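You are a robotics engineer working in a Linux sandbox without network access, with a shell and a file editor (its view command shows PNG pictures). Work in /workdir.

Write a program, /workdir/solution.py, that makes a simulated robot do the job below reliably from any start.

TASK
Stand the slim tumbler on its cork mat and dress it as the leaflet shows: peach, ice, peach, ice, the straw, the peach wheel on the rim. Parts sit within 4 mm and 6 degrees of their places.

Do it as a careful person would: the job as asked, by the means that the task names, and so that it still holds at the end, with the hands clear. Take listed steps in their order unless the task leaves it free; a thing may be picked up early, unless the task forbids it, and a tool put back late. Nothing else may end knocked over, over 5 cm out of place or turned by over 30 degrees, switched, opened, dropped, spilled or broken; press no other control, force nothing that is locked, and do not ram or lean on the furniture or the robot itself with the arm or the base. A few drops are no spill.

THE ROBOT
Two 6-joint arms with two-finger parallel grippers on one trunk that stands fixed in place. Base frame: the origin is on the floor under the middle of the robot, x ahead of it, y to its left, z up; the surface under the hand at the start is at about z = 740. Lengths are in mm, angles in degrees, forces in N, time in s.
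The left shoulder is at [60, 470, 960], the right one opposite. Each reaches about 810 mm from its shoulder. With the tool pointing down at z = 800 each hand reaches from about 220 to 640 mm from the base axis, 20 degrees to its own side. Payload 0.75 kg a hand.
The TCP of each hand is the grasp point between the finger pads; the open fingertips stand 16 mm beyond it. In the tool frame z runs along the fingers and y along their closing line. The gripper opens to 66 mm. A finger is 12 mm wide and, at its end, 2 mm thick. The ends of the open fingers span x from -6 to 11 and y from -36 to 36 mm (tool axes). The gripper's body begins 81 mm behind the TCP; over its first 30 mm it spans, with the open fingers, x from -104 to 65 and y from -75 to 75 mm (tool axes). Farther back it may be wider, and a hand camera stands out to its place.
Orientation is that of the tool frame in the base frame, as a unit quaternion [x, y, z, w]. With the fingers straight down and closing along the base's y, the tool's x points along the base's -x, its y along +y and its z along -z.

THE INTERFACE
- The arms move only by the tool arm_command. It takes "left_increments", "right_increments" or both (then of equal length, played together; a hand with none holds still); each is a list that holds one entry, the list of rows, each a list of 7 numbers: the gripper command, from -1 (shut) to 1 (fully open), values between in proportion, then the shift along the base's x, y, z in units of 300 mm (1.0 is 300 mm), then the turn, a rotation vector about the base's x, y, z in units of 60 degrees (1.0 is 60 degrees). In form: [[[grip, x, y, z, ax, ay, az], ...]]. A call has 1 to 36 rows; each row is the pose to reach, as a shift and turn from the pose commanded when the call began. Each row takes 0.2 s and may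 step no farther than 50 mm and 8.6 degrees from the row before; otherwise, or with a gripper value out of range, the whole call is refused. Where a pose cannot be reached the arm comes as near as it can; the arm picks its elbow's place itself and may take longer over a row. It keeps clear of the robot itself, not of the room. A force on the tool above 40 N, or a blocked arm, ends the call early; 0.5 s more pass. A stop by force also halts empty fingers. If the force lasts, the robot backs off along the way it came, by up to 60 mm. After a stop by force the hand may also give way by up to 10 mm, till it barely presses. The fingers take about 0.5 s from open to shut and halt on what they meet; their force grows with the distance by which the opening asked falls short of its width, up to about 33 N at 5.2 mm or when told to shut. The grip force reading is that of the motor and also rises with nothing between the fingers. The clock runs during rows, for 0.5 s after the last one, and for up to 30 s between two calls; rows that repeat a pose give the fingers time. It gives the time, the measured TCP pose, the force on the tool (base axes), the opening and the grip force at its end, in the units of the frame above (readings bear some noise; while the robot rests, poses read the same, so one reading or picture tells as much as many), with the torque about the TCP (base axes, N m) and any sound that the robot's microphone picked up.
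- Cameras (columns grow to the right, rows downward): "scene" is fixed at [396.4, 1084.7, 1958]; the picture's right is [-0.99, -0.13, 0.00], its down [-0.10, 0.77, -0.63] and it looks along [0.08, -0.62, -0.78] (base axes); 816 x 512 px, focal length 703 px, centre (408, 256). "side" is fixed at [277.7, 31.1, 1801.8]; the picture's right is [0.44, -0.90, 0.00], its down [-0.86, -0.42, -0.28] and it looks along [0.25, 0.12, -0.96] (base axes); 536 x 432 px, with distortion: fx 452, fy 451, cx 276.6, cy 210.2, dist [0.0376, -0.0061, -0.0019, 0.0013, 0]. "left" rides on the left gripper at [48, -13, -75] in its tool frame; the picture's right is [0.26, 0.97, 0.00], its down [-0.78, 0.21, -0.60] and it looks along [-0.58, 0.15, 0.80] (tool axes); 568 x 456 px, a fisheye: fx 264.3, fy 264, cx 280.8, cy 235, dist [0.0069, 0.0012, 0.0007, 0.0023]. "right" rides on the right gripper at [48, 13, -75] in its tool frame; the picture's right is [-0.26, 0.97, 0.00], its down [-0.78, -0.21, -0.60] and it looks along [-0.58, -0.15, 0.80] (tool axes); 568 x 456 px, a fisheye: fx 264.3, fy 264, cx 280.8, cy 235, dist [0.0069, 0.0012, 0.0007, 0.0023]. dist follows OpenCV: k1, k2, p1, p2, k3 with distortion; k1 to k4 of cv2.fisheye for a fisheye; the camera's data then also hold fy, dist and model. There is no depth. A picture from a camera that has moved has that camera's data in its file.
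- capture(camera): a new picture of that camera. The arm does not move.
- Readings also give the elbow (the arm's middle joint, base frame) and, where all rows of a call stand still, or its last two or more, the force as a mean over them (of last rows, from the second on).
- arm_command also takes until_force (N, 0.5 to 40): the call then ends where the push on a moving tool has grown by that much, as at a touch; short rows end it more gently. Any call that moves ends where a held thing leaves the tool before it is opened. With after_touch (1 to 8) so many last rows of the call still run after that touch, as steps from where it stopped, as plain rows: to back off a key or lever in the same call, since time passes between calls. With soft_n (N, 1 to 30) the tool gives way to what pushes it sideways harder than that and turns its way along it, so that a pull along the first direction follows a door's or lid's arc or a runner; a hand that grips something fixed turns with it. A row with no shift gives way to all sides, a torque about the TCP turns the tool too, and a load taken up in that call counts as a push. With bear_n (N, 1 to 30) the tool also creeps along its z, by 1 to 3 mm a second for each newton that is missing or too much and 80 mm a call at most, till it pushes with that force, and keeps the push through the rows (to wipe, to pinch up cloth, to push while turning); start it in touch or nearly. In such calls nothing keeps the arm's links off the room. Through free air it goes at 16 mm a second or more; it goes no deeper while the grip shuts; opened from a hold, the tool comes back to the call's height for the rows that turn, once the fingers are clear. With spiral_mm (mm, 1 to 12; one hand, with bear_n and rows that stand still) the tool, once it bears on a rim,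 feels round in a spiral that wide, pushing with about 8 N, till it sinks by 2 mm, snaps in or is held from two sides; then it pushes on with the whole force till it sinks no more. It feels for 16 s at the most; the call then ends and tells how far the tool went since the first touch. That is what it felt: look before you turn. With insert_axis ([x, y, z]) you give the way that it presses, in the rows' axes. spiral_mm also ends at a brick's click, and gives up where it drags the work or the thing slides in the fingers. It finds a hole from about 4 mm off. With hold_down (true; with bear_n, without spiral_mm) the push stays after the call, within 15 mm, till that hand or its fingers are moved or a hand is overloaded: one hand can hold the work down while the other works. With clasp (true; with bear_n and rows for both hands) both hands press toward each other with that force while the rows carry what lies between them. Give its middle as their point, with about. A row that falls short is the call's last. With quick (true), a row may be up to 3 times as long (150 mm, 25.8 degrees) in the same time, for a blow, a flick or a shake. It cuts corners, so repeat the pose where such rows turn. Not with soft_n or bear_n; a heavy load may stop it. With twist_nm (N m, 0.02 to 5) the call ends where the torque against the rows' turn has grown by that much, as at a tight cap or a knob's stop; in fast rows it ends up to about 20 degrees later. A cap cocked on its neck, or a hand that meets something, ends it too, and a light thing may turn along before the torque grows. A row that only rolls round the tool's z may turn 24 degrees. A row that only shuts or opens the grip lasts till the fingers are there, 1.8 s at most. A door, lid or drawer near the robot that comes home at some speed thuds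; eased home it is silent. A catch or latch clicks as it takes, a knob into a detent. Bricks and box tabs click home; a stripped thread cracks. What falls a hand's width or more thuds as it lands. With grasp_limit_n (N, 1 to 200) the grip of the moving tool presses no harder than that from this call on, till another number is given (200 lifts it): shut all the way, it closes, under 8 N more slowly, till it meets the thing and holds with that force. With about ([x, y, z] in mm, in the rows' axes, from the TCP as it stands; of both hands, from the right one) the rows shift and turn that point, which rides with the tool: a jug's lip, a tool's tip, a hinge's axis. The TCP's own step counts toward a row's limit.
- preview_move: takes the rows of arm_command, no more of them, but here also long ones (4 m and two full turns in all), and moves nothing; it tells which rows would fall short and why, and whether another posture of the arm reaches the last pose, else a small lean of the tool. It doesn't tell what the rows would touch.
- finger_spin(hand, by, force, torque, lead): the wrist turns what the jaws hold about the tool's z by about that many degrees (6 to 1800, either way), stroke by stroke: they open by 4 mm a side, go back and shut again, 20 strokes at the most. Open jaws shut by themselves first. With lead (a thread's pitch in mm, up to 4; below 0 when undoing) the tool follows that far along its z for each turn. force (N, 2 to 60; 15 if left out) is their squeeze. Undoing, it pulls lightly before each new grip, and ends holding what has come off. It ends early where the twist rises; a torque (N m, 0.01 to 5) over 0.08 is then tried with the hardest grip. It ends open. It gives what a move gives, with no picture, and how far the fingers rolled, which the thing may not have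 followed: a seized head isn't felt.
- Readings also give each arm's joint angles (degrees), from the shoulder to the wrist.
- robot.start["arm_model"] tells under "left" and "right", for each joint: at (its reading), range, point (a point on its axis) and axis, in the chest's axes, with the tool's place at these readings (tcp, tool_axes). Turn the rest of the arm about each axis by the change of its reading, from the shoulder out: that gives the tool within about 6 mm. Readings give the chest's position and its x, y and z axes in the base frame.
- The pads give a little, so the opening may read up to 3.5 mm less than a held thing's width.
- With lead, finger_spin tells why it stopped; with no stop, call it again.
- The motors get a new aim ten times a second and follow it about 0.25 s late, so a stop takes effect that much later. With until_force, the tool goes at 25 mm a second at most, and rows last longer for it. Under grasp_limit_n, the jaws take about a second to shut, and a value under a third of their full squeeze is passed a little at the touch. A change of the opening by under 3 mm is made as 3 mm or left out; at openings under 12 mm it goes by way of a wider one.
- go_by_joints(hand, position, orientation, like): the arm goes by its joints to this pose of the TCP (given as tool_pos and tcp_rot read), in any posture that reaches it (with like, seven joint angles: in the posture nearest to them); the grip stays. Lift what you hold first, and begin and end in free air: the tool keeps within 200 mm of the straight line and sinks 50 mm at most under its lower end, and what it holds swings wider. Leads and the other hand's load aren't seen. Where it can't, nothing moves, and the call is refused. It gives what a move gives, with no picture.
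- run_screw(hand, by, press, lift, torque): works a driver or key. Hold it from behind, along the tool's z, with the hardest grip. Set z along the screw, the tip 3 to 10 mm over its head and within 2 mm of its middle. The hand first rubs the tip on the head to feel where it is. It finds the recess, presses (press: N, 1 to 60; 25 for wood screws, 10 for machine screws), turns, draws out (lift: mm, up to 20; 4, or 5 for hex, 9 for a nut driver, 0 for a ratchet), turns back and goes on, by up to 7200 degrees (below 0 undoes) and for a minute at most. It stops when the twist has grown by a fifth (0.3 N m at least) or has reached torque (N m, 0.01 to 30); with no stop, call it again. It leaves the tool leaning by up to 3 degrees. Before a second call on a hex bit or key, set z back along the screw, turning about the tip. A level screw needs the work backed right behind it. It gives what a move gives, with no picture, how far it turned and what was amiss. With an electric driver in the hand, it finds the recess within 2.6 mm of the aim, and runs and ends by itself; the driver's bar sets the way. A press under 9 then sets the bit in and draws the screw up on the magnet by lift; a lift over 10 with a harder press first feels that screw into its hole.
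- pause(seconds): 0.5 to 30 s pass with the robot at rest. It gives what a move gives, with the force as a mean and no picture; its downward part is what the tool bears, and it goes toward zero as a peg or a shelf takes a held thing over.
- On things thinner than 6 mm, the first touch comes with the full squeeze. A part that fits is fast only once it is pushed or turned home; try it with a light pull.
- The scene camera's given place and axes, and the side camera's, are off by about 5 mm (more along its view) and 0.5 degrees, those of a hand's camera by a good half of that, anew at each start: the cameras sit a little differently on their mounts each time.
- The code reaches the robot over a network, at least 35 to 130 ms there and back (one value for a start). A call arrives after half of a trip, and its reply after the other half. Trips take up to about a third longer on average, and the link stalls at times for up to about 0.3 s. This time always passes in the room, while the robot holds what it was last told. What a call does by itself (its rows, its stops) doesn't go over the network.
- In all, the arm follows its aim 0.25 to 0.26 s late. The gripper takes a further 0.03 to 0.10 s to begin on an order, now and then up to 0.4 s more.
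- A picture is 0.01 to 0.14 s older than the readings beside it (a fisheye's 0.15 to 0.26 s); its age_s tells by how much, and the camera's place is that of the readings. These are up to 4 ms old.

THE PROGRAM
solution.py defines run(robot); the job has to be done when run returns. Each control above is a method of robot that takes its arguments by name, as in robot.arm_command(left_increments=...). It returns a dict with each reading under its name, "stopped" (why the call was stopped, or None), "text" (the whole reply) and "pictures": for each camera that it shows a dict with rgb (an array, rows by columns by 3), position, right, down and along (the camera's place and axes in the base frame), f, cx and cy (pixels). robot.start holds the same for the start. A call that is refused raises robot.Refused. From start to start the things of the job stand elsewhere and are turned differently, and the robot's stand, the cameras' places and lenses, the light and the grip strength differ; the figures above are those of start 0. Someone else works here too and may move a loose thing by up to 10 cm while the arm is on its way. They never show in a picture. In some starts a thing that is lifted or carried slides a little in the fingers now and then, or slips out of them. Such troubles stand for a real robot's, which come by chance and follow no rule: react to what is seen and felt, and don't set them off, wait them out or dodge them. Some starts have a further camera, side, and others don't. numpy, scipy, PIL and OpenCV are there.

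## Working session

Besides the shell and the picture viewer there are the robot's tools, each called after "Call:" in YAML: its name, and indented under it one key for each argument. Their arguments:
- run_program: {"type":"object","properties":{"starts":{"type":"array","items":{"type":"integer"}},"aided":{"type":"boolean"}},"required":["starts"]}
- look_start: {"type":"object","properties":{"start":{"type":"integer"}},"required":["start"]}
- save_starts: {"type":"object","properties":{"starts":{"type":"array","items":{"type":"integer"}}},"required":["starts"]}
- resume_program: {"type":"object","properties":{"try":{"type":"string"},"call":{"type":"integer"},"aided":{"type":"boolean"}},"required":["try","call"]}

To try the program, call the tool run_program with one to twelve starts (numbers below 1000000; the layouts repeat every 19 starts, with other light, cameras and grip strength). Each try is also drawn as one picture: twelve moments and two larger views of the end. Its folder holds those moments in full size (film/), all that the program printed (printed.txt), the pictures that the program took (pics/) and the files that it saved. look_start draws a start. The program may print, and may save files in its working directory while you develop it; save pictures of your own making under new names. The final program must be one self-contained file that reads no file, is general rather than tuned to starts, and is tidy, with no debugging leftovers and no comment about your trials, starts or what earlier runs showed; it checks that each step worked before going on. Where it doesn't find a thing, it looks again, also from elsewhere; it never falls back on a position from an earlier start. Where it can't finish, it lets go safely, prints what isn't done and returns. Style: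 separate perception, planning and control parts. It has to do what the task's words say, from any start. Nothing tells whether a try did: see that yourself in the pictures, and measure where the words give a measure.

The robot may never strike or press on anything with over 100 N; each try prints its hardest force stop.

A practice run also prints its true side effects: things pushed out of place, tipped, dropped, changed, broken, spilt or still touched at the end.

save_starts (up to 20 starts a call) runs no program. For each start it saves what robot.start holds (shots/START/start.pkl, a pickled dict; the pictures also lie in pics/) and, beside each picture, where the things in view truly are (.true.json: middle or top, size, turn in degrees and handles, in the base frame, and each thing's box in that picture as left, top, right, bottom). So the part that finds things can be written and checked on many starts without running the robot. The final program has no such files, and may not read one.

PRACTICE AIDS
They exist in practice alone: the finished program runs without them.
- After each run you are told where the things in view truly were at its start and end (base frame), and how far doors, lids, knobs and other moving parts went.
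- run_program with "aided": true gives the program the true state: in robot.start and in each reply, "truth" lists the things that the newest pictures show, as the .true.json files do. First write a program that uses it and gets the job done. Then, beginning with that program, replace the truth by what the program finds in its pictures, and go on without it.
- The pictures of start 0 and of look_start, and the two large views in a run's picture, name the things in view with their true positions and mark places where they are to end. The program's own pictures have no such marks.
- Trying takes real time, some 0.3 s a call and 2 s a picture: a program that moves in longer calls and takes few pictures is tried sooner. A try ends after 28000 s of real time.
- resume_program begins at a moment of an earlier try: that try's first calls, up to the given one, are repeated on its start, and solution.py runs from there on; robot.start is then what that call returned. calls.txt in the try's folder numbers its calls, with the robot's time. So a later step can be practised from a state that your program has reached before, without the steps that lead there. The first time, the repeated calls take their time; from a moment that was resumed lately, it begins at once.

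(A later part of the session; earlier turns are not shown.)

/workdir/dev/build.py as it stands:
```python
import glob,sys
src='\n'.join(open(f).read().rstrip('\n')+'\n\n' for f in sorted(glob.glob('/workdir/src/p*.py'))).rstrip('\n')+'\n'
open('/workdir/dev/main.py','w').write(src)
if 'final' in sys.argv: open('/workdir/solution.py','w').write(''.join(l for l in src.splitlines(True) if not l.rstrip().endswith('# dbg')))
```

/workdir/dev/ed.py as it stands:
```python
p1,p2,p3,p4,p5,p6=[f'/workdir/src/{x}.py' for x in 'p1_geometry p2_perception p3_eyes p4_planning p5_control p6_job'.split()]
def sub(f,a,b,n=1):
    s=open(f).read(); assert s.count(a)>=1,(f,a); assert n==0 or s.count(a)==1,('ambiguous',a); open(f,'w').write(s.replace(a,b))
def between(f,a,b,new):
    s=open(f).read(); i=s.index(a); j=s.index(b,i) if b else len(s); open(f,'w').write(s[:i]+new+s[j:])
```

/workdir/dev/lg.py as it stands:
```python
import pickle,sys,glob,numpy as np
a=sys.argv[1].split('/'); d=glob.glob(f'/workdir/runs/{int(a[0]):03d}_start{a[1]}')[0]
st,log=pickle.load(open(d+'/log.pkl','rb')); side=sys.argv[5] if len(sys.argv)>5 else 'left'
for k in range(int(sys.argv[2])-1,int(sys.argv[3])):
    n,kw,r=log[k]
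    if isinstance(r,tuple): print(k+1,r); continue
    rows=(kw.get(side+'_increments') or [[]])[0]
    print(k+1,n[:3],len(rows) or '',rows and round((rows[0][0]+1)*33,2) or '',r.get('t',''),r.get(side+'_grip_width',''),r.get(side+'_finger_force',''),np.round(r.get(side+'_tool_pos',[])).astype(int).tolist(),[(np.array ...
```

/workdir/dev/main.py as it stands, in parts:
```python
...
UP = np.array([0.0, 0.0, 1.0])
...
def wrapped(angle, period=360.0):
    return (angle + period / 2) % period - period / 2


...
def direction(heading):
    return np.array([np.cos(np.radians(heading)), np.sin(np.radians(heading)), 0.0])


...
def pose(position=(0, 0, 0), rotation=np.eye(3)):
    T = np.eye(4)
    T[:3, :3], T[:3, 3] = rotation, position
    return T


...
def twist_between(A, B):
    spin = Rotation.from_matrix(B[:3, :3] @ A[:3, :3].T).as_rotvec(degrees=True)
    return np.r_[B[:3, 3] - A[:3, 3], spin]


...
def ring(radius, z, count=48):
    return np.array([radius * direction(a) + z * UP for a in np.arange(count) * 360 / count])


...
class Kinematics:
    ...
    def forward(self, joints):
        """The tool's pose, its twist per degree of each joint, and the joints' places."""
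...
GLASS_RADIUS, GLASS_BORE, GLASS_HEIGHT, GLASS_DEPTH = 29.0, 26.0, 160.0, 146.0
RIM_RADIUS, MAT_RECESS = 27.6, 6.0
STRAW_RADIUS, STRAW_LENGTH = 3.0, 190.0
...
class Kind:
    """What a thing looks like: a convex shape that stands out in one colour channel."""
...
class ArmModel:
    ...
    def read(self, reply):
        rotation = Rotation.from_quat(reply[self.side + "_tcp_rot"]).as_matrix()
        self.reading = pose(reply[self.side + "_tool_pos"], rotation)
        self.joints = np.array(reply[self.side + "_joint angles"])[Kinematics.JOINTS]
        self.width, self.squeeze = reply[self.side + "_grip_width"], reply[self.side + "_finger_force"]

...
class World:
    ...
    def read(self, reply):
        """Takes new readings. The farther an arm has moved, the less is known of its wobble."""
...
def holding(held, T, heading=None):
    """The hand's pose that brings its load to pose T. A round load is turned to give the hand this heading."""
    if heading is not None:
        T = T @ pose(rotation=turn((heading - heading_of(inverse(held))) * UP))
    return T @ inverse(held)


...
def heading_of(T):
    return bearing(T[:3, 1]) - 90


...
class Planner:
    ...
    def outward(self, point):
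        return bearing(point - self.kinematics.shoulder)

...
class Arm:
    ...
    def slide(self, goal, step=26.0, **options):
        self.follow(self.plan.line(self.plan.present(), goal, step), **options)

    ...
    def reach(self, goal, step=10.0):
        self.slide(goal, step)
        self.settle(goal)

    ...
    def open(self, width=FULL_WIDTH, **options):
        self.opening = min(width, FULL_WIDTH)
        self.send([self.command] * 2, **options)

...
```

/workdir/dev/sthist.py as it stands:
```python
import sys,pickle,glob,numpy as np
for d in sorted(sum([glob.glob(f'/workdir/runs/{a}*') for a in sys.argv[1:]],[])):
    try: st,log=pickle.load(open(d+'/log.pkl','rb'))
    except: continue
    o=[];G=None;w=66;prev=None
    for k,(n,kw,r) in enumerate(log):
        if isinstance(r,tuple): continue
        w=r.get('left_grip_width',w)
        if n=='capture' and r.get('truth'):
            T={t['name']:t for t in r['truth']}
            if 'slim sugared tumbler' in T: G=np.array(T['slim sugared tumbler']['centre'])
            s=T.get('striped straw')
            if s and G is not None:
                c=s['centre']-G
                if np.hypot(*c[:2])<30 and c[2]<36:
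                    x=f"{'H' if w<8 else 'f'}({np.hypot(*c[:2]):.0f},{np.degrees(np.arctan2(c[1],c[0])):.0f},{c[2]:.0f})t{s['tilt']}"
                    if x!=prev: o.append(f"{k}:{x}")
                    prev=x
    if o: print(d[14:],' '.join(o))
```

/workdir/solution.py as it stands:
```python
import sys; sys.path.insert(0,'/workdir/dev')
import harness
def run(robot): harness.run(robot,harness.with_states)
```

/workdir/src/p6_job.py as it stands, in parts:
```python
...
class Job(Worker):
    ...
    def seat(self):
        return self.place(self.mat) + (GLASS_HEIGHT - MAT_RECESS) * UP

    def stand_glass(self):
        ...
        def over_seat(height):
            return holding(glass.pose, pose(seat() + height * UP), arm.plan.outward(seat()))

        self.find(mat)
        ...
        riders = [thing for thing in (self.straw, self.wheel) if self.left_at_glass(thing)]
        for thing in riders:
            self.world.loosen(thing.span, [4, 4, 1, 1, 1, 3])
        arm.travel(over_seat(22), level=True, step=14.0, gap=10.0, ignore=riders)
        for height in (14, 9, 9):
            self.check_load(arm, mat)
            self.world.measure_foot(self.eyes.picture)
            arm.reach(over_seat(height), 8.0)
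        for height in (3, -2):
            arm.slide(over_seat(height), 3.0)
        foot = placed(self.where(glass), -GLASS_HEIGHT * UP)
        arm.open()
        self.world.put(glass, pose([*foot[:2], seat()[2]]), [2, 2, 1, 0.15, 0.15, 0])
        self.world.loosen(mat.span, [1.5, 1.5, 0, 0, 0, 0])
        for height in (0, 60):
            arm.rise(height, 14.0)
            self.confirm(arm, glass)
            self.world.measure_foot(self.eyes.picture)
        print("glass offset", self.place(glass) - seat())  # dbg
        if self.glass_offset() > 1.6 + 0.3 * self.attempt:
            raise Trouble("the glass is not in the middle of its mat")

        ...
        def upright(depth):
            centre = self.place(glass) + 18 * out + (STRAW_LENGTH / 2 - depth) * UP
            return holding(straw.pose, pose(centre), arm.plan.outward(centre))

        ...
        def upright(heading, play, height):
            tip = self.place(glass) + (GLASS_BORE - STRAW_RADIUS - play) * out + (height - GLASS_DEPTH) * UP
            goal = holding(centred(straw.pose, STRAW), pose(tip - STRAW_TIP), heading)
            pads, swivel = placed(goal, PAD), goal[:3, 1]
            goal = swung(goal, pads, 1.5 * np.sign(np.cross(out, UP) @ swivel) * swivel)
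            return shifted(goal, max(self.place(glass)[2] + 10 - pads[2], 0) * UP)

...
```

```bash
cd /workdir; for a in "65/36 24 37" "65/36 68 80" "65/20 24 35" "65/37 22 32"; do python dev/lg.py $a tumbler | grep -v cap | awk '{$4="";$5="";$6="";print}' | cut -c1-90; echo; done
```

```text
24 arm 2    [591, 259, 900] [([591, 257, 835], 1)]
25 arm 2    [591, 259, 900] [([590, 258, 834], 1)]
27 arm 3    [591, 259, 897] [([591, 258, 832], 1)]
28 arm 2    [591, 261, 896] [([591, 260, 830], 1)]
29 arm 2    [591, 259, 898] [([590, 258, 833], 1)]
30 arm 2    [591, 259, 899] [([591, 258, 834], 1)]
31 arm 5    [589, 260, 893] [([589, 259, 828], 1)]
32 arm 4    [590, 260, 892] [([590, 259, 827], 0)]
33 arm 2    0.0 [590, 261, 891] [([589, 260, 825], 0)]
34 arm 3    0.1 [590, 261, 891] [([589, 260, 825], 0)]
36 arm 7    0.1 [593, 260, 955] [([589, 260, 825], 0)]

68 arm 2    [591, 260, 895] [([590, 259, 831], 1)]
69 arm 2    [590, 261, 896] [([589, 260, 833], 1)]
70 arm 2    [591, 260, 898] [([590, 259, 835], 1)]
72 arm 3    [592, 260, 899] [([591, 258, 836], 0)]
73 arm 2    [591, 260, 897] [([590, 258, 834], 0)]
74 arm 4    [590, 260, 892] [([589, 259, 829], 1)]
75 arm 5    [591, 260, 889] [([590, 259, 825], 1)]
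76 arm 2    0.0 [591, 260, 889] [([589, 259, 825], 0)]
77 arm 3    0.1 [591, 260, 888] [([589, 259, 825], 0)]
79 arm 7    0.1 [595, 258, 951] [([589, 259, 825], 0)]

24 arm 3    [579, 270, 902] [([578, 267, 835], 1)]
25 arm 2    [580, 270, 900] [([579, 267, 834], 1)]
27 arm 3    [581, 269, 900] [([580, 266, 834], 0)]
28 arm 2    [581, 269, 901] [([581, 265, 834], 0)]
29 arm 2    [580, 270, 900] [([579, 267, 833], 1)]
30 arm 4    [580, 268, 898] [([580, 265, 832], 0)]
31 arm 5    [580, 269, 892] [([579, 266, 825], 1)]
32 arm 2    0.1 [581, 270, 892] [([578, 266, 825], 0)]
33 arm 3    0.1 [581, 270, 891] [([578, 266, 825], 0)]
35 arm 7    0.0 [582, 269, 952] [([578, 266, 825], 0)]

22 arm 3    [577, 238, 900] [([581, 236, 835], 0)]
24 arm 3    [577, 238, 897] [([580, 237, 832], 1)]
25 arm 2    [577, 238, 897] [([581, 237, 832], 0)]
26 arm 2    [577, 238, 899] [([581, 236, 834], 0)]
27 arm 5    [576, 239, 896] [([580, 237, 831], 0)]
28 arm 5    [576, 238, 890] [([580, 236, 825], 1)]
29 arm 2    0.0 [576, 238, 890] [([579, 236, 825], 0)]
30 arm 3    0.1 [576, 238, 890] [([579, 236, 825], 0)]
32 arm 7    0.0 [579, 238, 951] [([579, 236, 825], 0)]
```

```bash
cd /workdir && python dev/sthist.py 065 | fold -w 220; python dev/lg.py 65/36 428 446 straw | cut -c1-110; sed -n '/^\[43[01]\]/,/^\[44[5]\]/p' runs/065_start36/dbg.txt | cut -c1-100
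```

```text
065_start20 322:H(22,-156,29)t3 324:H(22,-156,29)t2 326:H(22,-156,29)t3 331:H(22,-164,30)t1 336:f(21,-161,29)t0 394:f(21,-163,29)t0
065_start34 293:H(20,63,29)t2 298:H(18,61,30)t1 305:H(19,58,29)t1 310:f(21,43,29)t4 342:H(20,41,30)t4 344:H(22,47,35)t0 349:H(22,54,29)t0 356:f(22,56,29)t1 407:f(20,57,29)t0 416:f(22,56,29)t0
065_start36 425:H(21,-101,33)t3 428:H(21,-101,29)t3 432:H(19,-87,34)t1 442:f(18,-93,29)t3 473:H(18,-93,29)t3 475:H(21,-93,30)t1 483:H(23,-92,29)t0 488:f(19,-137,28)t10 529:H(18,-139,28)t11 531:H(20,-108,33)t2 536:H(23,-1
19,29)t2 541:f(23,-119,29)t2 572:H(23,-119,29)t2 574:H(21,-109,29)t1 578:H(22,-111,29)t0 583:f(22,-111,29)t0 658:f(21,-115,29)t1 663:f(22,-133,29)t5 692:H(21,-133,29)t6 694:H(23,-121,35)t0 700:H(22,-114,29)t3 705:f(21,-1
18,29)t3 743:f(20,-135,28)t8 771:H(20,-139,29)t8 773:H(20,-99,29)t1 777:H(22,-103,29)t1 782:f(21,-137,28)t8 807:H(21,-137,29)t9 809:H(21,-125,32)t3 811:H(21,-127,29)t2 816:f(23,-131,29)t3 837:H(22,-133,29)t4 839:H(22,-12
2,31)t1 842:H(22,-122,29)t0 847:f(22,-117,29)t1
065_start37 270:H(23,-119,32)t1 276:H(21,-119,34)t0 281:f(21,-157,28)t8 299:H(20,-156,28)t8 301:H(21,-131,31)t1 305:H(23,-131,29)t1 310:f(23,-133,29)t0 360:f(23,-135,29)t0
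428 arm 2 5.85 477.0 5.9 0.7 [593, 242, 945] [([588, 239, 854], 3), ([562, -188, 765], 0)]  
429 cap      [] [([588, 239, 854], 3), ([562, -188, 765], 0)]  
430 arm 1 5.85 477.9 5.9 0.2 [592, 242, 944] [([588, 239, 854], 3), ([562, -188, 765], 0)]  
431 arm 1 5.85 478.7 5.9 1.1 [592, 242, 944] [([588, 239, 854], 3), ([562, -188, 765], 0)]  
432 arm 16 5.85 482.6 5.7 0.1 [594, 244, 951] [([593, 241, 859], 1), ([562, -188, 765], 0)]  
433 cap      [] [([593, 241, 859], 1), ([562, -188, 765], 0)]  
434 arm 1 5.85 483.7 5.7 0.2 [595, 244, 951] [([593, 241, 859], 1), ([562, -188, 765], 0)]  
435 arm 1 5.85 484.4 5.7 0.0 [595, 244, 951] [([593, 241, 860], 1), ([562, -188, 765], 0)]  
436 arm 1 5.85 485.3 5.7 0.4 [595, 244, 951] [([593, 241, 860], 1), ([562, -188, 765], 0)]  
437 arm 1 5.85 486.1 5.7 0.3 [595, 244, 951] [([593, 241, 860], 1), ([562, -188, 765], 0)]  
438 arm 1 5.85 486.9 5.7 0.3 [595, 244, 951] [([593, 241, 860], 1), ([562, -188, 765], 0)]  
439 arm 1 5.85 487.6 5.7 0.1 [595, 244, 951] [([593, 241, 860], 1), ([562, -188, 765], 0)]  
440 arm 1 5.85 488.4 5.7 0.6 [595, 244, 951] [([593, 241, 860], 1), ([562, -188, 765], 0)]  
441 arm 2 15.7 490.1 15.7 0.0 [594, 244, 951] [([591, 242, 854], 1), ([562, -188, 765], 0)]  
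442 arm 27 66.0 496.1 65.9 0.0 [609, 322, 952] [([591, 242, 854], 3), ([562, -188, 765], 0)]  
443 cap      [] [([591, 242, 854], 3), ([562, -188, 765], 0)]  
444 arm 5 66.0 499.7 65.9 0.1 [597, 291, 949] [([591, 242, 854], 3), ([562, -188, 765], 0)]  
445 cap      [] [([591, 242, 854], 3), ([562, -188, 765], 0)]  
446 arm 5 66.0 501.5 65.9 0.1 [619, 327, 948] [([591, 242, 854], 3), ([562, -188, 765], 0)]  
[431]   straw 150.0 148.4 slid 2.0 1.05
[431] stand 280 17 -40
[433] load straw 0.32
[440] Trying again, as the straw has slipped out of the fingers.
[443] straw in glass 0.12 1.6 [ -1.  -20.4 -51. ]
[445]   end left 1 1.25 0.3 0.7
```

```bash
cd /workdir/dev && cat > e73.py <<'E'
from ed import *
sub(p2,"RIM_RADIUS, MAT_RECESS = 27.6, 6.0","RIM_RADIUS, MAT_RECESS = 27.3, 6.0")
sub(p6,'''            return holding(glass.pose, pose(seat() + height * UP), arm.plan.outward(seat()))
''','''            heading = arm.plan.outward(seat())      # the held glass hangs with its foot a little toward the robot
            return holding(glass.pose, pose(seat() + height * UP + 1.5 * direction(heading)), heading)
''')
sub(p6,'''        for height in (3, -2):
            arm.slide(over_seat(height), 3.0)
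''','''        arm.reach(over_seat(3.5), 3.0)
        arm.slide(over_seat(-1.5), 3.0)
''')
sub(p6,"> 1.6 + 0.3 * self.attempt","> 1.8 + 0.3 * self.attempt")
E
python e73.py && python build.py final && cat > lint.py <<'E'
import ast,re,sys
src=open('/workdir/solution.py').read(); t=ast.parse(src)
for i,l in enumerate(src.splitlines(),1):
    if len(l)>120 or l.rstrip()!=l: print(i,len(l),l)
names=set()
for n in ast.walk(t):
    if isinstance(n,(ast.FunctionDef,ast.ClassDef)): names.add(n.name)
    elif isinstance(n,ast.alias): names.add(n.asname or n.name)
    elif isinstance(n,ast.Name) and isinstance(n.ctx,ast.Store): names.add(n.id)
    elif isinstance(n,ast.Attribute) and isinstance(n.ctx,ast.Store): names.add(n.attr)
    elif isinstance(n,ast.arg): names.add(n.arg)
print('used once:',[n for n in sorted(names) if len(re.findall(r'\b'+n+r'\b',src))<2])
for f in ast.walk(t):
    if isinstance(f,ast.FunctionDef):
        st={n.id for n in ast.walk(f) if isinstance(n,ast.Name) and isinstance(n.ctx,ast.Store)}|{a.arg for a in f.args.args}
        ld={n.id for n in ast.walk(f) if isinstance(n,ast.Name) and isinstance(n.ctx,ast.Load)}
        if st-ld-{'_','self'}: print('unused in',f.name,st-ld-{'_','self'})
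print([l.strip() for l in src.splitlines() if 'print(' in l],len(src.splitlines()))
E
python lint.py; ls ../runs/014_start0 ../runs/065_start37 ../runs/065_start37/film
```

```text
204 126 FOOT = Kind(np.vstack([ring(GLASS_RADIUS, z - GLASS_HEIGHT) for z in (0, 35)]), "cool", 35)    # of the glass, against the mat
886 122                 for low, high, twist in itertools.product((wall, wall - 3), wall - np.arange(0, 9, 2), range(-45, 46, 2))]
1172 121         rows = [[float(self.opening / 33 - 1), *map(float, twist_between(start, forward(q)[0]) / ([300] * 3 + [60] * 3))]
1680 122         options = [(max(abs(wrapped(heading - side, 180)) - 25, 0) / 5 + abs(swing) / 30, upright(heading, 2, 3), heading)
used once: ['__post_init__']
['print("Not done: the straw does not stand upright.")', 'print("Not done: the glass is not in the middle of its mat.")', 'print(f"Trying again, as {trouble}.")', 'print("Not done:", ", ".join(title for title, _ in steps[index:]))'] 1854
../runs/014_start0:
calls.txt
film
film.png
log.pkl
main_used.py
pics
printed.txt
solution.py

../runs/065_start37:
calls.txt
dbg.txt
film
film.png
log.pkl
main_used.py
pics
printed.txt
solution.py
state_101.pkl
state_142.pkl
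state_170.pkl
state_3.pkl
state_318.pkl
state_33.pkl
state_373.pkl
state_377.pkl
state_66.pkl

../runs/065_start37/film:
00_0s.png
01_27s.png
02_53s.png
03_77s.png
04_105s.png
05_137s.png
06_179s.png
07_227s.png
08_282s.png
09_348s.png
10_444s.png
11_507s.png
```

```bash
cd /workdir && python dev/lint.py; grep -n "FOOT = Kind" src/p2*.py; grep -n "for low, high, twist in itertools.product" src/p3*.py; grep -n "rows = \[\[float(self.opening / 33" src/p5*.py; grep -n "options = \[(max(abs(wrapped(heading - side" src/p6*.py
```

```text
204 126 FOOT = Kind(np.vstack([ring(GLASS_RADIUS, z - GLASS_HEIGHT) for z in (0, 35)]), "cool", 35)    # of the glass, against the mat
886 122                 for low, high, twist in itertools.product((wall, wall - 3), wall - np.arange(0, 9, 2), range(-45, 46, 2))]
1172 121         rows = [[float(self.opening / 33 - 1), *map(float, twist_between(start, forward(q)[0]) / ([300] * 3 + [60] * 3))]
1680 122         options = [(max(abs(wrapped(heading - side, 180)) - 25, 0) / 5 + abs(swing) / 30, upright(heading, 2, 3), heading)
used once: ['__post_init__']
['print("Not done: the straw does not stand upright.")', 'print("Not done: the glass is not in the middle of its mat.")', 'print(f"Trying again, as {trouble}.")', 'print("Not done:", ", ".join(title for title, _ in steps[index:]))'] 1854
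37:FOOT = Kind(np.vstack([ring(GLASS_RADIUS, z - GLASS_HEIGHT) for z in (0, 35)]), "cool", 35)    # of the glass, against the mat
74:                for low, high, twist in itertools.product((wall, wall - 3), wall - np.arange(0, 9, 2), range(-45, 46, 2))]
36:        rows = [[float(self.opening / 33 - 1), *map(float, twist_between(start, forward(q)[0]) / ([300] * 3 + [60] * 3))]
418:        options = [(max(abs(wrapped(heading - side, 180)) - 25, 0) / 5 + abs(swing) / 30, upright(heading, 2, 3), heading)
```

```bash
cd /workdir && sed -n 35,39p src/p2*.py; echo ----; sed -n 68,78p src/p3*.py; echo ----; sed -n 30,42p src/p5*.py; echo ----; sed -n 414,422p src/p6*.py
```

```text
             "salmon", 27, GLASS_HEIGHT, 0, 29, True, faint=0.17,
             bulk=np.vstack([ring(GLASS_RADIUS, z, 24) for z in np.linspace(-GLASS_HEIGHT, 0, 9)]))
FOOT = Kind(np.vstack([ring(GLASS_RADIUS, z - GLASS_HEIGHT) for z in (0, 35)]), "cool", 35)    # of the glass, against the mat
BOARD = Kind(np.vstack([rounded_rectangle(169.3, 109.3, 3, z) for z in (-10, 0)]), "warm", 35, 10, 180, 66)
PAN = Kind(np.vstack([rounded_rectangle(142, 91.5, 12, -0.7), rounded_rectangle(120, 70, 11, -12)]),
----
        return shifted(T, -rim)

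    def spot_straw_in_glass(self, straw):
        """Searches the last picture, which looks down into the glass, for the straw that stands in it."""
        rim, wall = self.world.place(self.world.things["glass"]), GLASS_BORE - STRAW_RADIUS
        ends = [(ring(low, -GLASS_DEPTH, 180), np.roll(ring(high, 0, 180), twist, axis=0))
                for low, high, twist in itertools.product((wall, wall - 3), wall - np.arange(0, 9, 2), range(-45, 46, 2))]
        tips, tops = (rim + np.vstack(points) for points in zip(*ends))
        axes = unit(tops - tips)
        along = STRAW_LENGTH - np.arange(2, 5 * STRIPE_PITCH, 2.0)
        scores = abs(self.picture.stripes(tips, axes, along))
----
        return self.PLAY * [1, reach / 525, 1, 1, 1, 1]

    def send(self, commands, **options):
        """Plays joint commands as rows. Returns why the call was stopped, or None."""
        forward = self.model.kinematics.forward
        start = forward(self.command)[0]
        rows = [[float(self.opening / 33 - 1), *map(float, twist_between(start, forward(q)[0]) / ([300] * 3 + [60] * 3))]
                for q in commands]
        try:
            reply = self.robot.arm_command(**{self.side + "_increments": [rows]}, **options)
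        except self.robot.Refused as refusal:
            raise Trouble(f"a move was refused: {refusal}")
        self.world.read(reply)
----
            pads, swivel = placed(goal, PAD), goal[:3, 1]
            goal = swung(goal, pads, 1.5 * np.sign(np.cross(out, UP) @ swivel) * swivel)
            return shifted(goal, max(self.place(glass)[2] + 10 - pads[2], 0) * UP)

        options = [(max(abs(wrapped(heading - side, 180)) - 25, 0) / 5 + abs(swing) / 30, upright(heading, 2, 3), heading)
                   for swing in range(-60, 61, 10) for heading in [heading_of(arm.tool) + swing]]
        lifted, heading = arm.plan.choose(options, 14, [glass], rise=35)
        print("stand", round(side), round(wrapped(heading - side, 180)), round(wrapped(heading - heading_of(arm.tool))))  # dbg
        arm.slide(lifted, 6.0)
```

```bash
cd /workdir && cat > /tmp/e74.py <<'EOF'
import sys; sys.path.insert(0,'dev')
from ed import *
sub(p2, '''FOOT = Kind(np.vstack([ring(GLASS_RADIUS, z - GLASS_HEIGHT) for z in (0, 35)]), "cool", 35)    # of the glass, against the mat''',
 '''FOOT = Kind(np.vstack([ring(GLASS_RADIUS, z - GLASS_HEIGHT) for z in (0, 35)]), "cool", 35)  # the glass's, on the mat''')
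sub(p3, '''        ends = [(ring(low, -GLASS_DEPTH, 180), np.roll(ring(high, 0, 180), twist, axis=0))
                for low, high, twist in itertools.product((wall, wall - 3), wall - np.arange(0, 9, 2), range(-45, 46, 2))]
''', '''        stances = itertools.product((wall, wall - 3), wall - np.arange(0, 9, 2), range(-45, 46, 2))
        ends = [(ring(low, -GLASS_DEPTH, 180), np.roll(ring(high, 0, 180), twist, axis=0))
                for low, high, twist in stances]
''')
sub(p5, '''        rows = [[float(self.opening / 33 - 1), *map(float, twist_between(start, forward(q)[0]) / ([300] * 3 + [60] * 3))]
                for q in commands]
''', '''        steps = [twist_between(start, forward(q)[0]) / ([300] * 3 + [60] * 3) for q in commands]
        rows = [[float(self.opening / 33 - 1), *map(float, step)] for step in steps]
''')
sub(p6, '''        options = [(max(abs(wrapped(heading - side, 180)) - 25, 0) / 5 + abs(swing) / 30, upright(heading, 2, 3), heading)
                   for swing in range(-60, 61, 10) for heading in [heading_of(arm.tool) + swing]]
''', '''        options = [(max(abs(wrapped(heading - side, 180)) - 25, 0) / 5 + abs(swing) / 30,
                    upright(heading, 2, 3), heading)
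                   for swing in range(-60, 61, 10) for heading in [heading_of(arm.tool) + swing]]
''')
EOF
python /tmp/e74.py && python dev/build.py && python dev/build.py final && python dev/lint.py && python -c "import ast;ast.parse(open('solution.py').read())" && grep -n "dbg\|pickle\|open(" solution.py | head
```

```text
used once: ['__post_init__']
['print("Not done: the straw does not stand upright.")', 'print("Not done: the glass is not in the middle of its mat.")', 'print(f"Trying again, as {trouble}.")', 'print("Not done:", ", ".join(title for title, _ in steps[index:]))'] 1856
1224:    def open(self, width=FULL_WIDTH, **options):
1253:            self.open(16, grasp_limit_n=200)
1256:            self.open(8)
1262:            self.open(16)
1263:            self.open(asked)
1405:            arm.open(grip.opening)
1439:        arm.open()
1450:                arm.open(arm.width + 10)
1458:                arm.open()
1513:        arm.open()
```

Call:
run_program:
  starts: [38,39,40,41,42,43]

```text
start 38: the program ran to its end; ended at 794 s after 603 calls; force stops 0; side effects: none; picture: runs/066_start38/film.png
truly, at the start (base frame, mm): rimmed cork mat middle [588.0, 239.0, 745.0], turned -75.0 degrees; slim sugared tumbler middle [538.0, 382.0, 820.0], turned -92.0 degrees; peach piece middle [418.0, 125.0, 764.0], turned -91.0 degrees; ice block middle [678.0, 501.0, 760.0], turned -112.0 degrees; peach piece middle [456.0, 69.0, 764.0], turned -111.0 degrees; ice block middle [647.0, 450.0, 760.0], turned -126.0 degrees; peach wheel middle [418.0, 17.0, 786.0], turned -103.0 degrees; striped straw middle [611.0, -86.0, 841.0], turned -90.0 degrees; garnish board middle [430.0, 65.0, 761.0], turned -103.0 degrees; wooden straw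 stand middle [609.0, -84.0, 765.0], turned -90.0 degrees; steel ice pan middle [665.0, 475.0, 746.0], turned -120.0 degrees
truly, at the end (base frame, mm): rimmed cork mat middle [588.0, 239.0, 745.0], turned -75.0 degrees; slim sugared tumbler middle [590.0, 238.0, 825.0], turned -105.0 degrees; peach piece middle [584.0, 238.0, 831.0], turned -144.0 degrees; ice block middle [594.0, 235.0, 802.0], turned 170.0 degrees; peach piece middle [594.0, 233.0, 773.0], turned -165.0 degrees; ice block middle [583.0, 239.0, 862.0], turned -102.0 degrees; peach wheel middle [565.0, 229.0, 909.0], turned 21.0 degrees; striped straw middle [609.0, 251.0, 854.0], turned 73.0 degrees; peach cube middle [349.0, -549.0, 753.0], turned -105.0 degrees; cocktail cherry middle [396.0, -561.0, 753.0], turned -78.0 degrees; square fruit dish middle [366.0, -579.0, 746.0], turned -105.0 degrees; peach cube middle [383.0, -609.0, 753.0], turned -87.0 degrees; steel ice pan middle [665.0, 475.0, 746.0], turned -120.0 degrees; wooden straw stand middle [609.0, -84.0, 765.0], turned -90.0 degrees
Trying again, as the glass is not in the middle of its mat.
Trying again, as the glass is not in the middle of its mat.

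start 39: the program ran to its end; ended at 614 s after 519 calls; force stops 0; side effects: none; picture: runs/066_start39/film.png
truly, at the start (base frame, mm): rimmed cork mat middle [581.0, 267.0, 745.0], turned -120.0 degrees; slim sugared tumbler middle [449.0, 379.0, 820.0], turned -112.0 degrees; peach piece middle [429.0, 144.0, 764.0], turned -115.0 degrees; ice block middle [605.0, 595.0, 760.0], turned -78.0 degrees; peach piece middle [442.0, 78.0, 764.0], turned -135.0 degrees; ice block middle [609.0, 535.0, 760.0], turned -92.0 degrees; peach wheel middle [387.0, 45.0, 786.0], turned -127.0 degrees; striped straw middle [571.0, -100.0, 841.0], turned -68.0 degrees; garnish board middle [416.0, 85.0, 761.0], turned -127.0 degrees; wooden straw stand middle [568.0, -100.0, 765.0], turned -68.0 degrees; steel ice pan middle [610.0, 567.0, 746.0], turned -86.0 degrees
truly, at the end (base frame, mm): rimmed cork mat middle [581.0, 267.0, 745.0], turned -120.0 degrees; slim sugared tumbler middle [581.0, 267.0, 825.0], turned -121.0 degrees; peach piece middle [583.0, 274.0, 832.0], turned -111.0 degrees; ice block middle [577.0, 266.0, 803.0], turned 91.0 degrees; peach piece middle [579.0, 268.0, 773.0], turned -123.0 degrees; ice block middle [582.0, 274.0, 863.0], turned -104.0 degrees; peach wheel middle [574.0, 293.0, 909.0], turned -75.0 degrees; striped straw middle [586.0, 244.0, 854.0], turned -53.0 degrees; peach cube middle [349.0, -549.0, 753.0], turned -105.0 degrees; cocktail cherry middle [396.0, -561.0, 753.0], turned -78.0 degrees; steel ice pan middle [610.0, 567.0, 746.0], turned -86.0 degrees; square fruit dish middle [366.0, -579.0, 746.0], turned -105.0 degrees; peach cube middle [383.0, -609.0, 753.0], turned -87.0 degrees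; wooden straw stand middle [568.0, -100.0, 765.0], turned -68.0 degrees
Trying again, as a piece is in the straw's way.

start 40: the program ran to its end; ended at 492 s after 371 calls; force stops 0; side effects: none; picture: runs/066_start40/film.png
truly, at the start (base frame, mm): rimmed cork mat middle [547.0, 239.0, 745.0], turned -102.0 degrees; slim sugared tumbler middle [468.0, 361.0, 820.0], turned -86.0 degrees; peach piece middle [451.0, 75.0, 764.0], turned -128.0 degrees; ice block middle [571.0, 510.0, 760.0], turned -110.0 degrees; peach piece middle [449.0, 8.0, 764.0], turned -148.0 degrees; ice block middle [542.0, 458.0, 760.0], turned -124.0 degrees; peach wheel middle [387.0, -12.0, 786.0], turned -140.0 degrees; striped straw middle [626.0, -134.0, 841.0], turned -140.0 degrees; garnish board middle [425.0, 21.0, 761.0], turned -140.0 degrees; wooden straw stand middle [626.0, -132.0, 765.0], turned -140.0 degrees
truly, at the end (base frame, mm): rimmed cork mat middle [547.0, 239.0, 745.0], turned -102.0 degrees; slim sugared tumbler middle [547.0, 239.0, 825.0], turned -96.0 degrees; peach piece middle [551.0, 246.0, 831.0], turned -128.0 degrees; ice block middle [550.0, 246.0, 862.0], turned -111.0 degrees; peach piece middle [545.0, 233.0, 773.0], turned 55.0 degrees; ice block middle [550.0, 233.0, 802.0], turned 80.0 degrees; peach wheel middle [573.0, 231.0, 909.0], turned -19.0 degrees; striped straw middle [528.0, 246.0, 854.0], turned -61.0 degrees; steel ice pan middle [559.0, 484.0, 746.0], turned -118.0 degrees; peach cube middle [349.0, -548.0, 753.0], turned -105.0 degrees; cocktail cherry middle [396.0, -561.0, 753.0], turned -78.0 degrees; square fruit dish middle [366.0, -579.0, 746.0], turned -105.0 degrees; peach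 cube middle [384.0, -609.0, 753.0], turned -87.0 degrees; wooden straw stand middle [626.0, -132.0, 765.0], turned -140.0 degrees

start 41: the program ran to its end; ended at 598 s after 464 calls; force stops 0; side effects: none; picture: runs/066_start41/film.png
truly, at the start (base frame, mm): rimmed cork mat middle [563.0, 213.0, 745.0], turned -118.0 degrees; slim sugared tumbler middle [519.0, 400.0, 820.0], turned -82.0 degrees; peach piece middle [405.0, 117.0, 764.0], turned -127.0 degrees; ice block middle [598.0, 549.0, 760.0], turned -62.0 degrees; peach piece middle [403.0, 49.0, 764.0], turned -147.0 degrees; ice block middle [618.0, 493.0, 760.0], turned -76.0 degrees; peach wheel middle [342.0, 29.0, 786.0], turned -139.0 degrees; striped straw middle [495.0, -83.0, 841.0], turned -134.0 degrees; wooden straw stand middle [494.0, -80.0, 765.0], turned -134.0 degrees; garnish board middle [380.0, 62.0, 761.0], turned -139.0 degrees; steel ice pan middle [610.0, 523.0, 746.0], turned -70.0 degrees
truly, at the end (base frame, mm): rimmed cork mat middle [563.0, 213.0, 745.0], turned -118.0 degrees; slim sugared tumbler middle [563.0, 213.0, 825.0], turned -100.0 degrees; peach piece middle [567.0, 216.0, 773.0], turned -120.0 degrees; ice block middle [567.0, 218.0, 804.0], turned 149.0 degrees; peach piece middle [560.0, 206.0, 834.0], turned -31.0 degrees; ice block middle [559.0, 206.0, 864.0], turned -121.0 degrees; peach wheel middle [585.0, 197.0, 909.0], turned -36.0 degrees; striped straw middle [547.0, 224.0, 854.0], turned -63.0 degrees; peach cube middle [349.0, -549.0, 753.0], turned -105.0 degrees; steel ice pan middle [610.0, 523.0, 746.0], turned -70.0 degrees; cocktail cherry middle [396.0, -561.0, 753.0], turned -78.0 degrees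; square fruit dish middle [366.0, -579.0, 746.0], turned -105.0 degrees; wooden straw stand middle [493.0, -80.0, 765.0], turned -134.0 degrees; peach cube middle [383.0, -609.0, 753.0], turned -87.0 degrees

start 42: the program ran to its end; ended at 508 s after 408 calls; force stops 0; side effects: none; picture: runs/066_start42/film.png
truly, at the start (base frame, mm): rimmed cork mat middle [574.0, 240.0, 745.0], turned -114.0 degrees; slim sugared tumbler middle [685.0, 383.0, 820.0], turned -123.0 degrees; peach piece middle [458.0, 144.0, 764.0], turned -99.0 degrees; ice block middle [592.0, 536.0, 760.0], turned -95.0 degrees; peach piece middle [489.0, 84.0, 764.0], turned -119.0 degrees; ice block middle [578.0, 478.0, 760.0], turned -109.0 degrees; peach wheel middle [444.0, 37.0, 786.0], turned -111.0 degrees; striped straw middle [574.0, -179.0, 841.0], turned -74.0 degrees; garnish board middle [462.0, 84.0, 761.0], turned -111.0 degrees; wooden straw stand middle [571.0, -178.0, 765.0], turned -74.0 degrees
truly, at the end (base frame, mm): rimmed cork mat middle [574.0, 240.0, 745.0], turned -114.0 degrees; slim sugared tumbler middle [571.0, 239.0, 825.0], turned -140.0 degrees; peach piece middle [567.0, 232.0, 831.0], turned -115.0 degrees; ice block middle [564.0, 241.0, 862.0], turned -112.0 degrees; peach piece middle [576.0, 236.0, 773.0], turned -30.0 degrees; ice block middle [575.0, 238.0, 802.0], turned -142.0 degrees; peach wheel middle [548.0, 223.0, 909.0], turned 33.0 degrees; striped straw middle [586.0, 256.0, 854.0], turned 56.0 degrees; steel ice pan middle [587.0, 508.0, 746.0], turned -103.0 degrees; peach cube middle [349.0, -549.0, 753.0], turned -105.0 degrees; wooden straw stand middle [574.0, -181.0, 765.0], turned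 -74.0 degrees; cocktail cherry middle [396.0, -561.0, 753.0], turned -78.0 degrees; square fruit dish middle [366.0, -579.0, 746.0], turned -105.0 degrees; peach cube middle [383.0, -609.0, 753.0], turned -87.0 degrees

start 43: the program ran to its end; ended at 577 s after 462 calls; force stops 0; side effects: none; picture: runs/066_start43/film.png
truly, at the start (base frame, mm): rimmed cork mat middle [565.0, 268.0, 745.0], turned -121.0 degrees; slim sugared tumbler middle [495.0, 384.0, 820.0], turned -97.0 degrees; peach piece middle [399.0, 113.0, 764.0], turned -114.0 degrees; ice block middle [565.0, 588.0, 760.0], turned -127.0 degrees; peach piece middle [413.0, 47.0, 764.0], turned -134.0 degrees; ice block middle [523.0, 546.0, 760.0], turned -141.0 degrees; peach wheel middle [357.0, 13.0, 786.0], turned -126.0 degrees; striped straw middle [569.0, -178.0, 841.0], turned -77.0 degrees; garnish board middle [387.0, 54.0, 761.0], turned -126.0 degrees; steel ice pan middle [546.0, 566.0, 746.0], turned -135.0 degrees; wooden straw stand middle [566.0, -177.0, 765.0], turned -77.0 degrees
truly, at the end (base frame, mm): rimmed cork mat middle [565.0, 268.0, 745.0], turned -121.0 degrees; slim sugared tumbler middle [564.0, 268.0, 825.0], turned -107.0 degrees; peach piece middle [570.0, 267.0, 831.0], turned -96.0 degrees; ice block middle [558.0, 271.0, 864.0], turned 149.0 degrees; peach piece middle [563.0, 262.0, 773.0], turned 0.0 degrees; ice block middle [560.0, 265.0, 803.0], turned 169.0 degrees; peach wheel middle [544.0, 249.0, 909.0], turned 42.0 degrees; striped straw middle [575.0, 284.0, 854.0], turned 68.0 degrees; steel ice pan middle [546.0, 566.0, 746.0], turned -135.0 degrees; peach cube middle [349.0, -549.0, 753.0], turned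 -105.0 degrees; wooden straw stand middle [567.0, -177.0, 765.0], turned -77.0 degrees; cocktail cherry middle [396.0, -561.0, 753.0], turned -78.0 degrees; square fruit dish middle [366.0, -579.0, 746.0], turned -105.0 degrees; peach cube middle [383.0, -609.0, 753.0], turned -87.0 degrees
Trying again, as a piece is in the straw's way.
Trying again, as a piece is in the straw's way.
```

View /workdir/runs/066_start38/film.png

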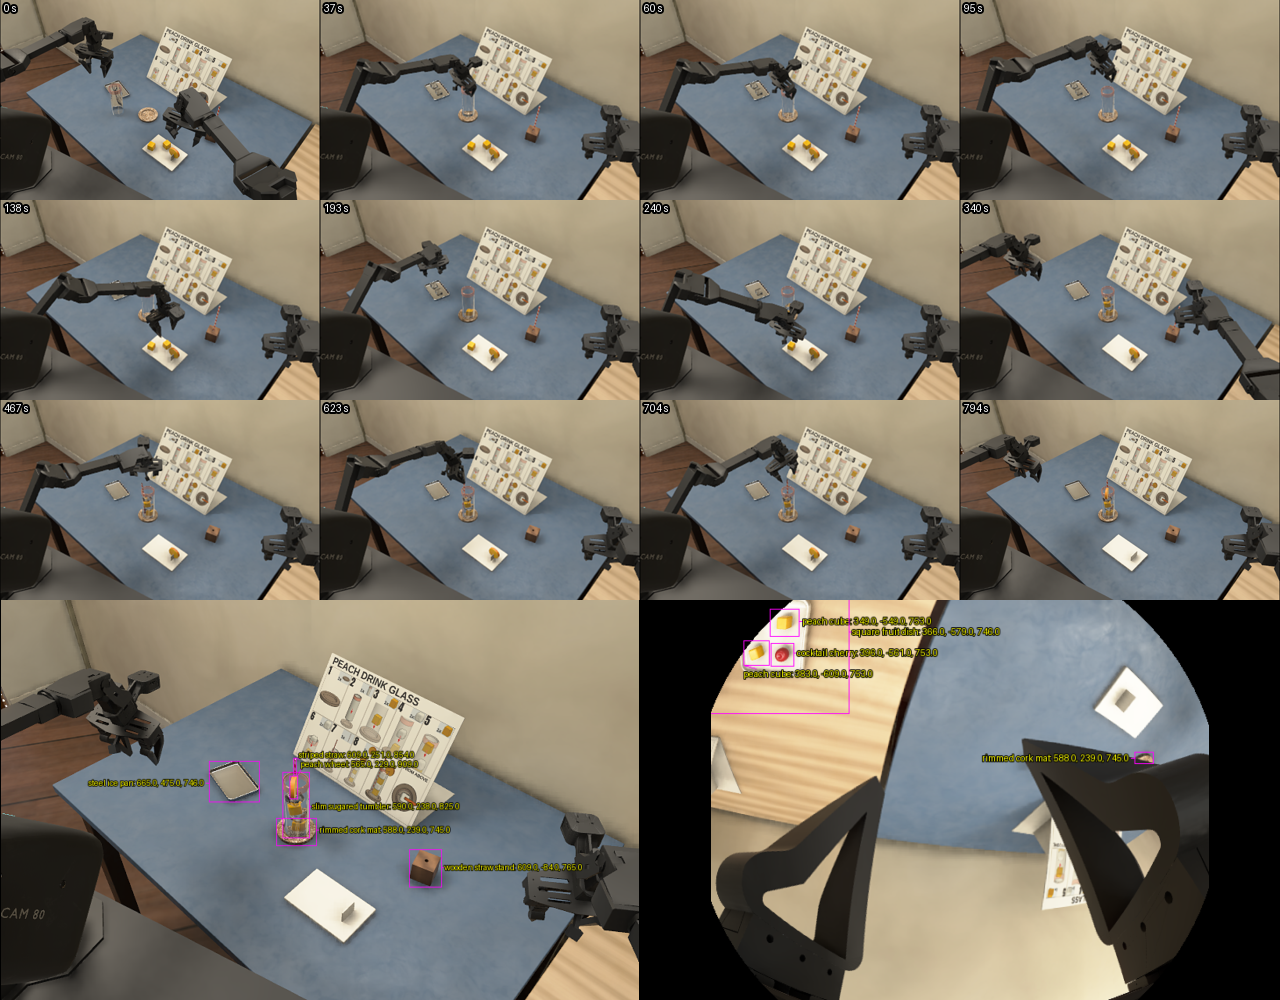

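```bash
cd /workdir && cp solution.py dev/final_066.py && ls runs/066_start38 runs/066_start38/film | head -40; ls runs/066_start38/pics | wc -l; tail -5 runs/066_start38/calls.txt; cat runs/066_start38/printed.txt; df -h . | tail -1
```

```text
runs/066_start38:
calls.txt
film
film.png
pics
printed.txt
solution.py

runs/066_start38/film:
00_0s.png
01_37s.png
02_60s.png
03_95s.png
04_138s.png
05_193s.png
06_240s.png
07_340s.png
08_467s.png
09_623s.png
10_704s.png
11_794s.png
340
599 787.5 s arm_command
600 787.6 s capture
601 788.8 s arm_command
602 793.3 s arm_command
603 794.3 s arm_command
Trying again, as the glass is not in the middle of its mat.
Trying again, as the glass is not in the middle of its mat.
/dev/vda        252G   14G   68G  17% /
```

```bash
cd /workdir && ls; ls tmp | head -80; ls runs/066_start38/pics | tail -12
```

```text
dev
pics
runs
shots
solution.py
src
start0
tmp
a.png
b.png
band.pkl
fr.pkl
fr_12.pkl
fr_7_1.pkl
g1.pkl
ice.pkl
m1.png
m2.png
o1
o2
s1.pkl
s2.pkl
tr.pkl
640_left.json
640_left.png
645_left.json
645_left.png
648_left.json
648_left.png
649_left.json
649_left.png
651_left.json
651_left.png
653_left.json
653_left.png
```

```bash
cd /workdir && python - <<'EOF'
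import cv2, glob, numpy as np
tiles=[]
for s in range(38,44):
    fs=sorted(glob.glob(f'runs/066_start{s}/pics/*_left.png'))
    row=[cv2.imread(f) for f in fs[-3:]]
    tiles.append(np.hstack([cv2.resize(r,(426,342)) for r in row]))
cv2.imwrite('tmp/a.png',np.vstack(tiles[:3]))
cv2.imwrite('tmp/b.png',np.vstack(tiles[3:]))
EOF
grep -n "LEAFLET\|leaflet" solution.py | head -20; sed -n 1,30p solution.py
```

```text
"""Dresses the peach drink glass: tumbler on its mat, peach, ice, peach, ice, straw, wheel.

Perception fits the outlines of the things to the pictures. One Kalman filter holds their
poses together with the errors of the cameras and of the arms' readings. Planning picks
hand poses that are in reach and clear of the things. Control drives the soft arms to
such poses. The job runs the steps, checks each one and repeats what went wrong.

Lengths are in mm and angles in degrees. A pose is a 4x4 matrix. A twist is a small shift
and a small turn about the pose's own origin.
"""
import itertools
from collections import defaultdict
from contextlib import suppress
from dataclasses import dataclass, replace
from functools import lru_cache, partial

import cv2
import numpy as np
from scipy.ndimage import map_coordinates
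from scipy.spatial.transform import Rotation


class Trouble(Exception):
    """A step did not work out."""


# ======================================================================================
# Geometry
# ======================================================================================
```

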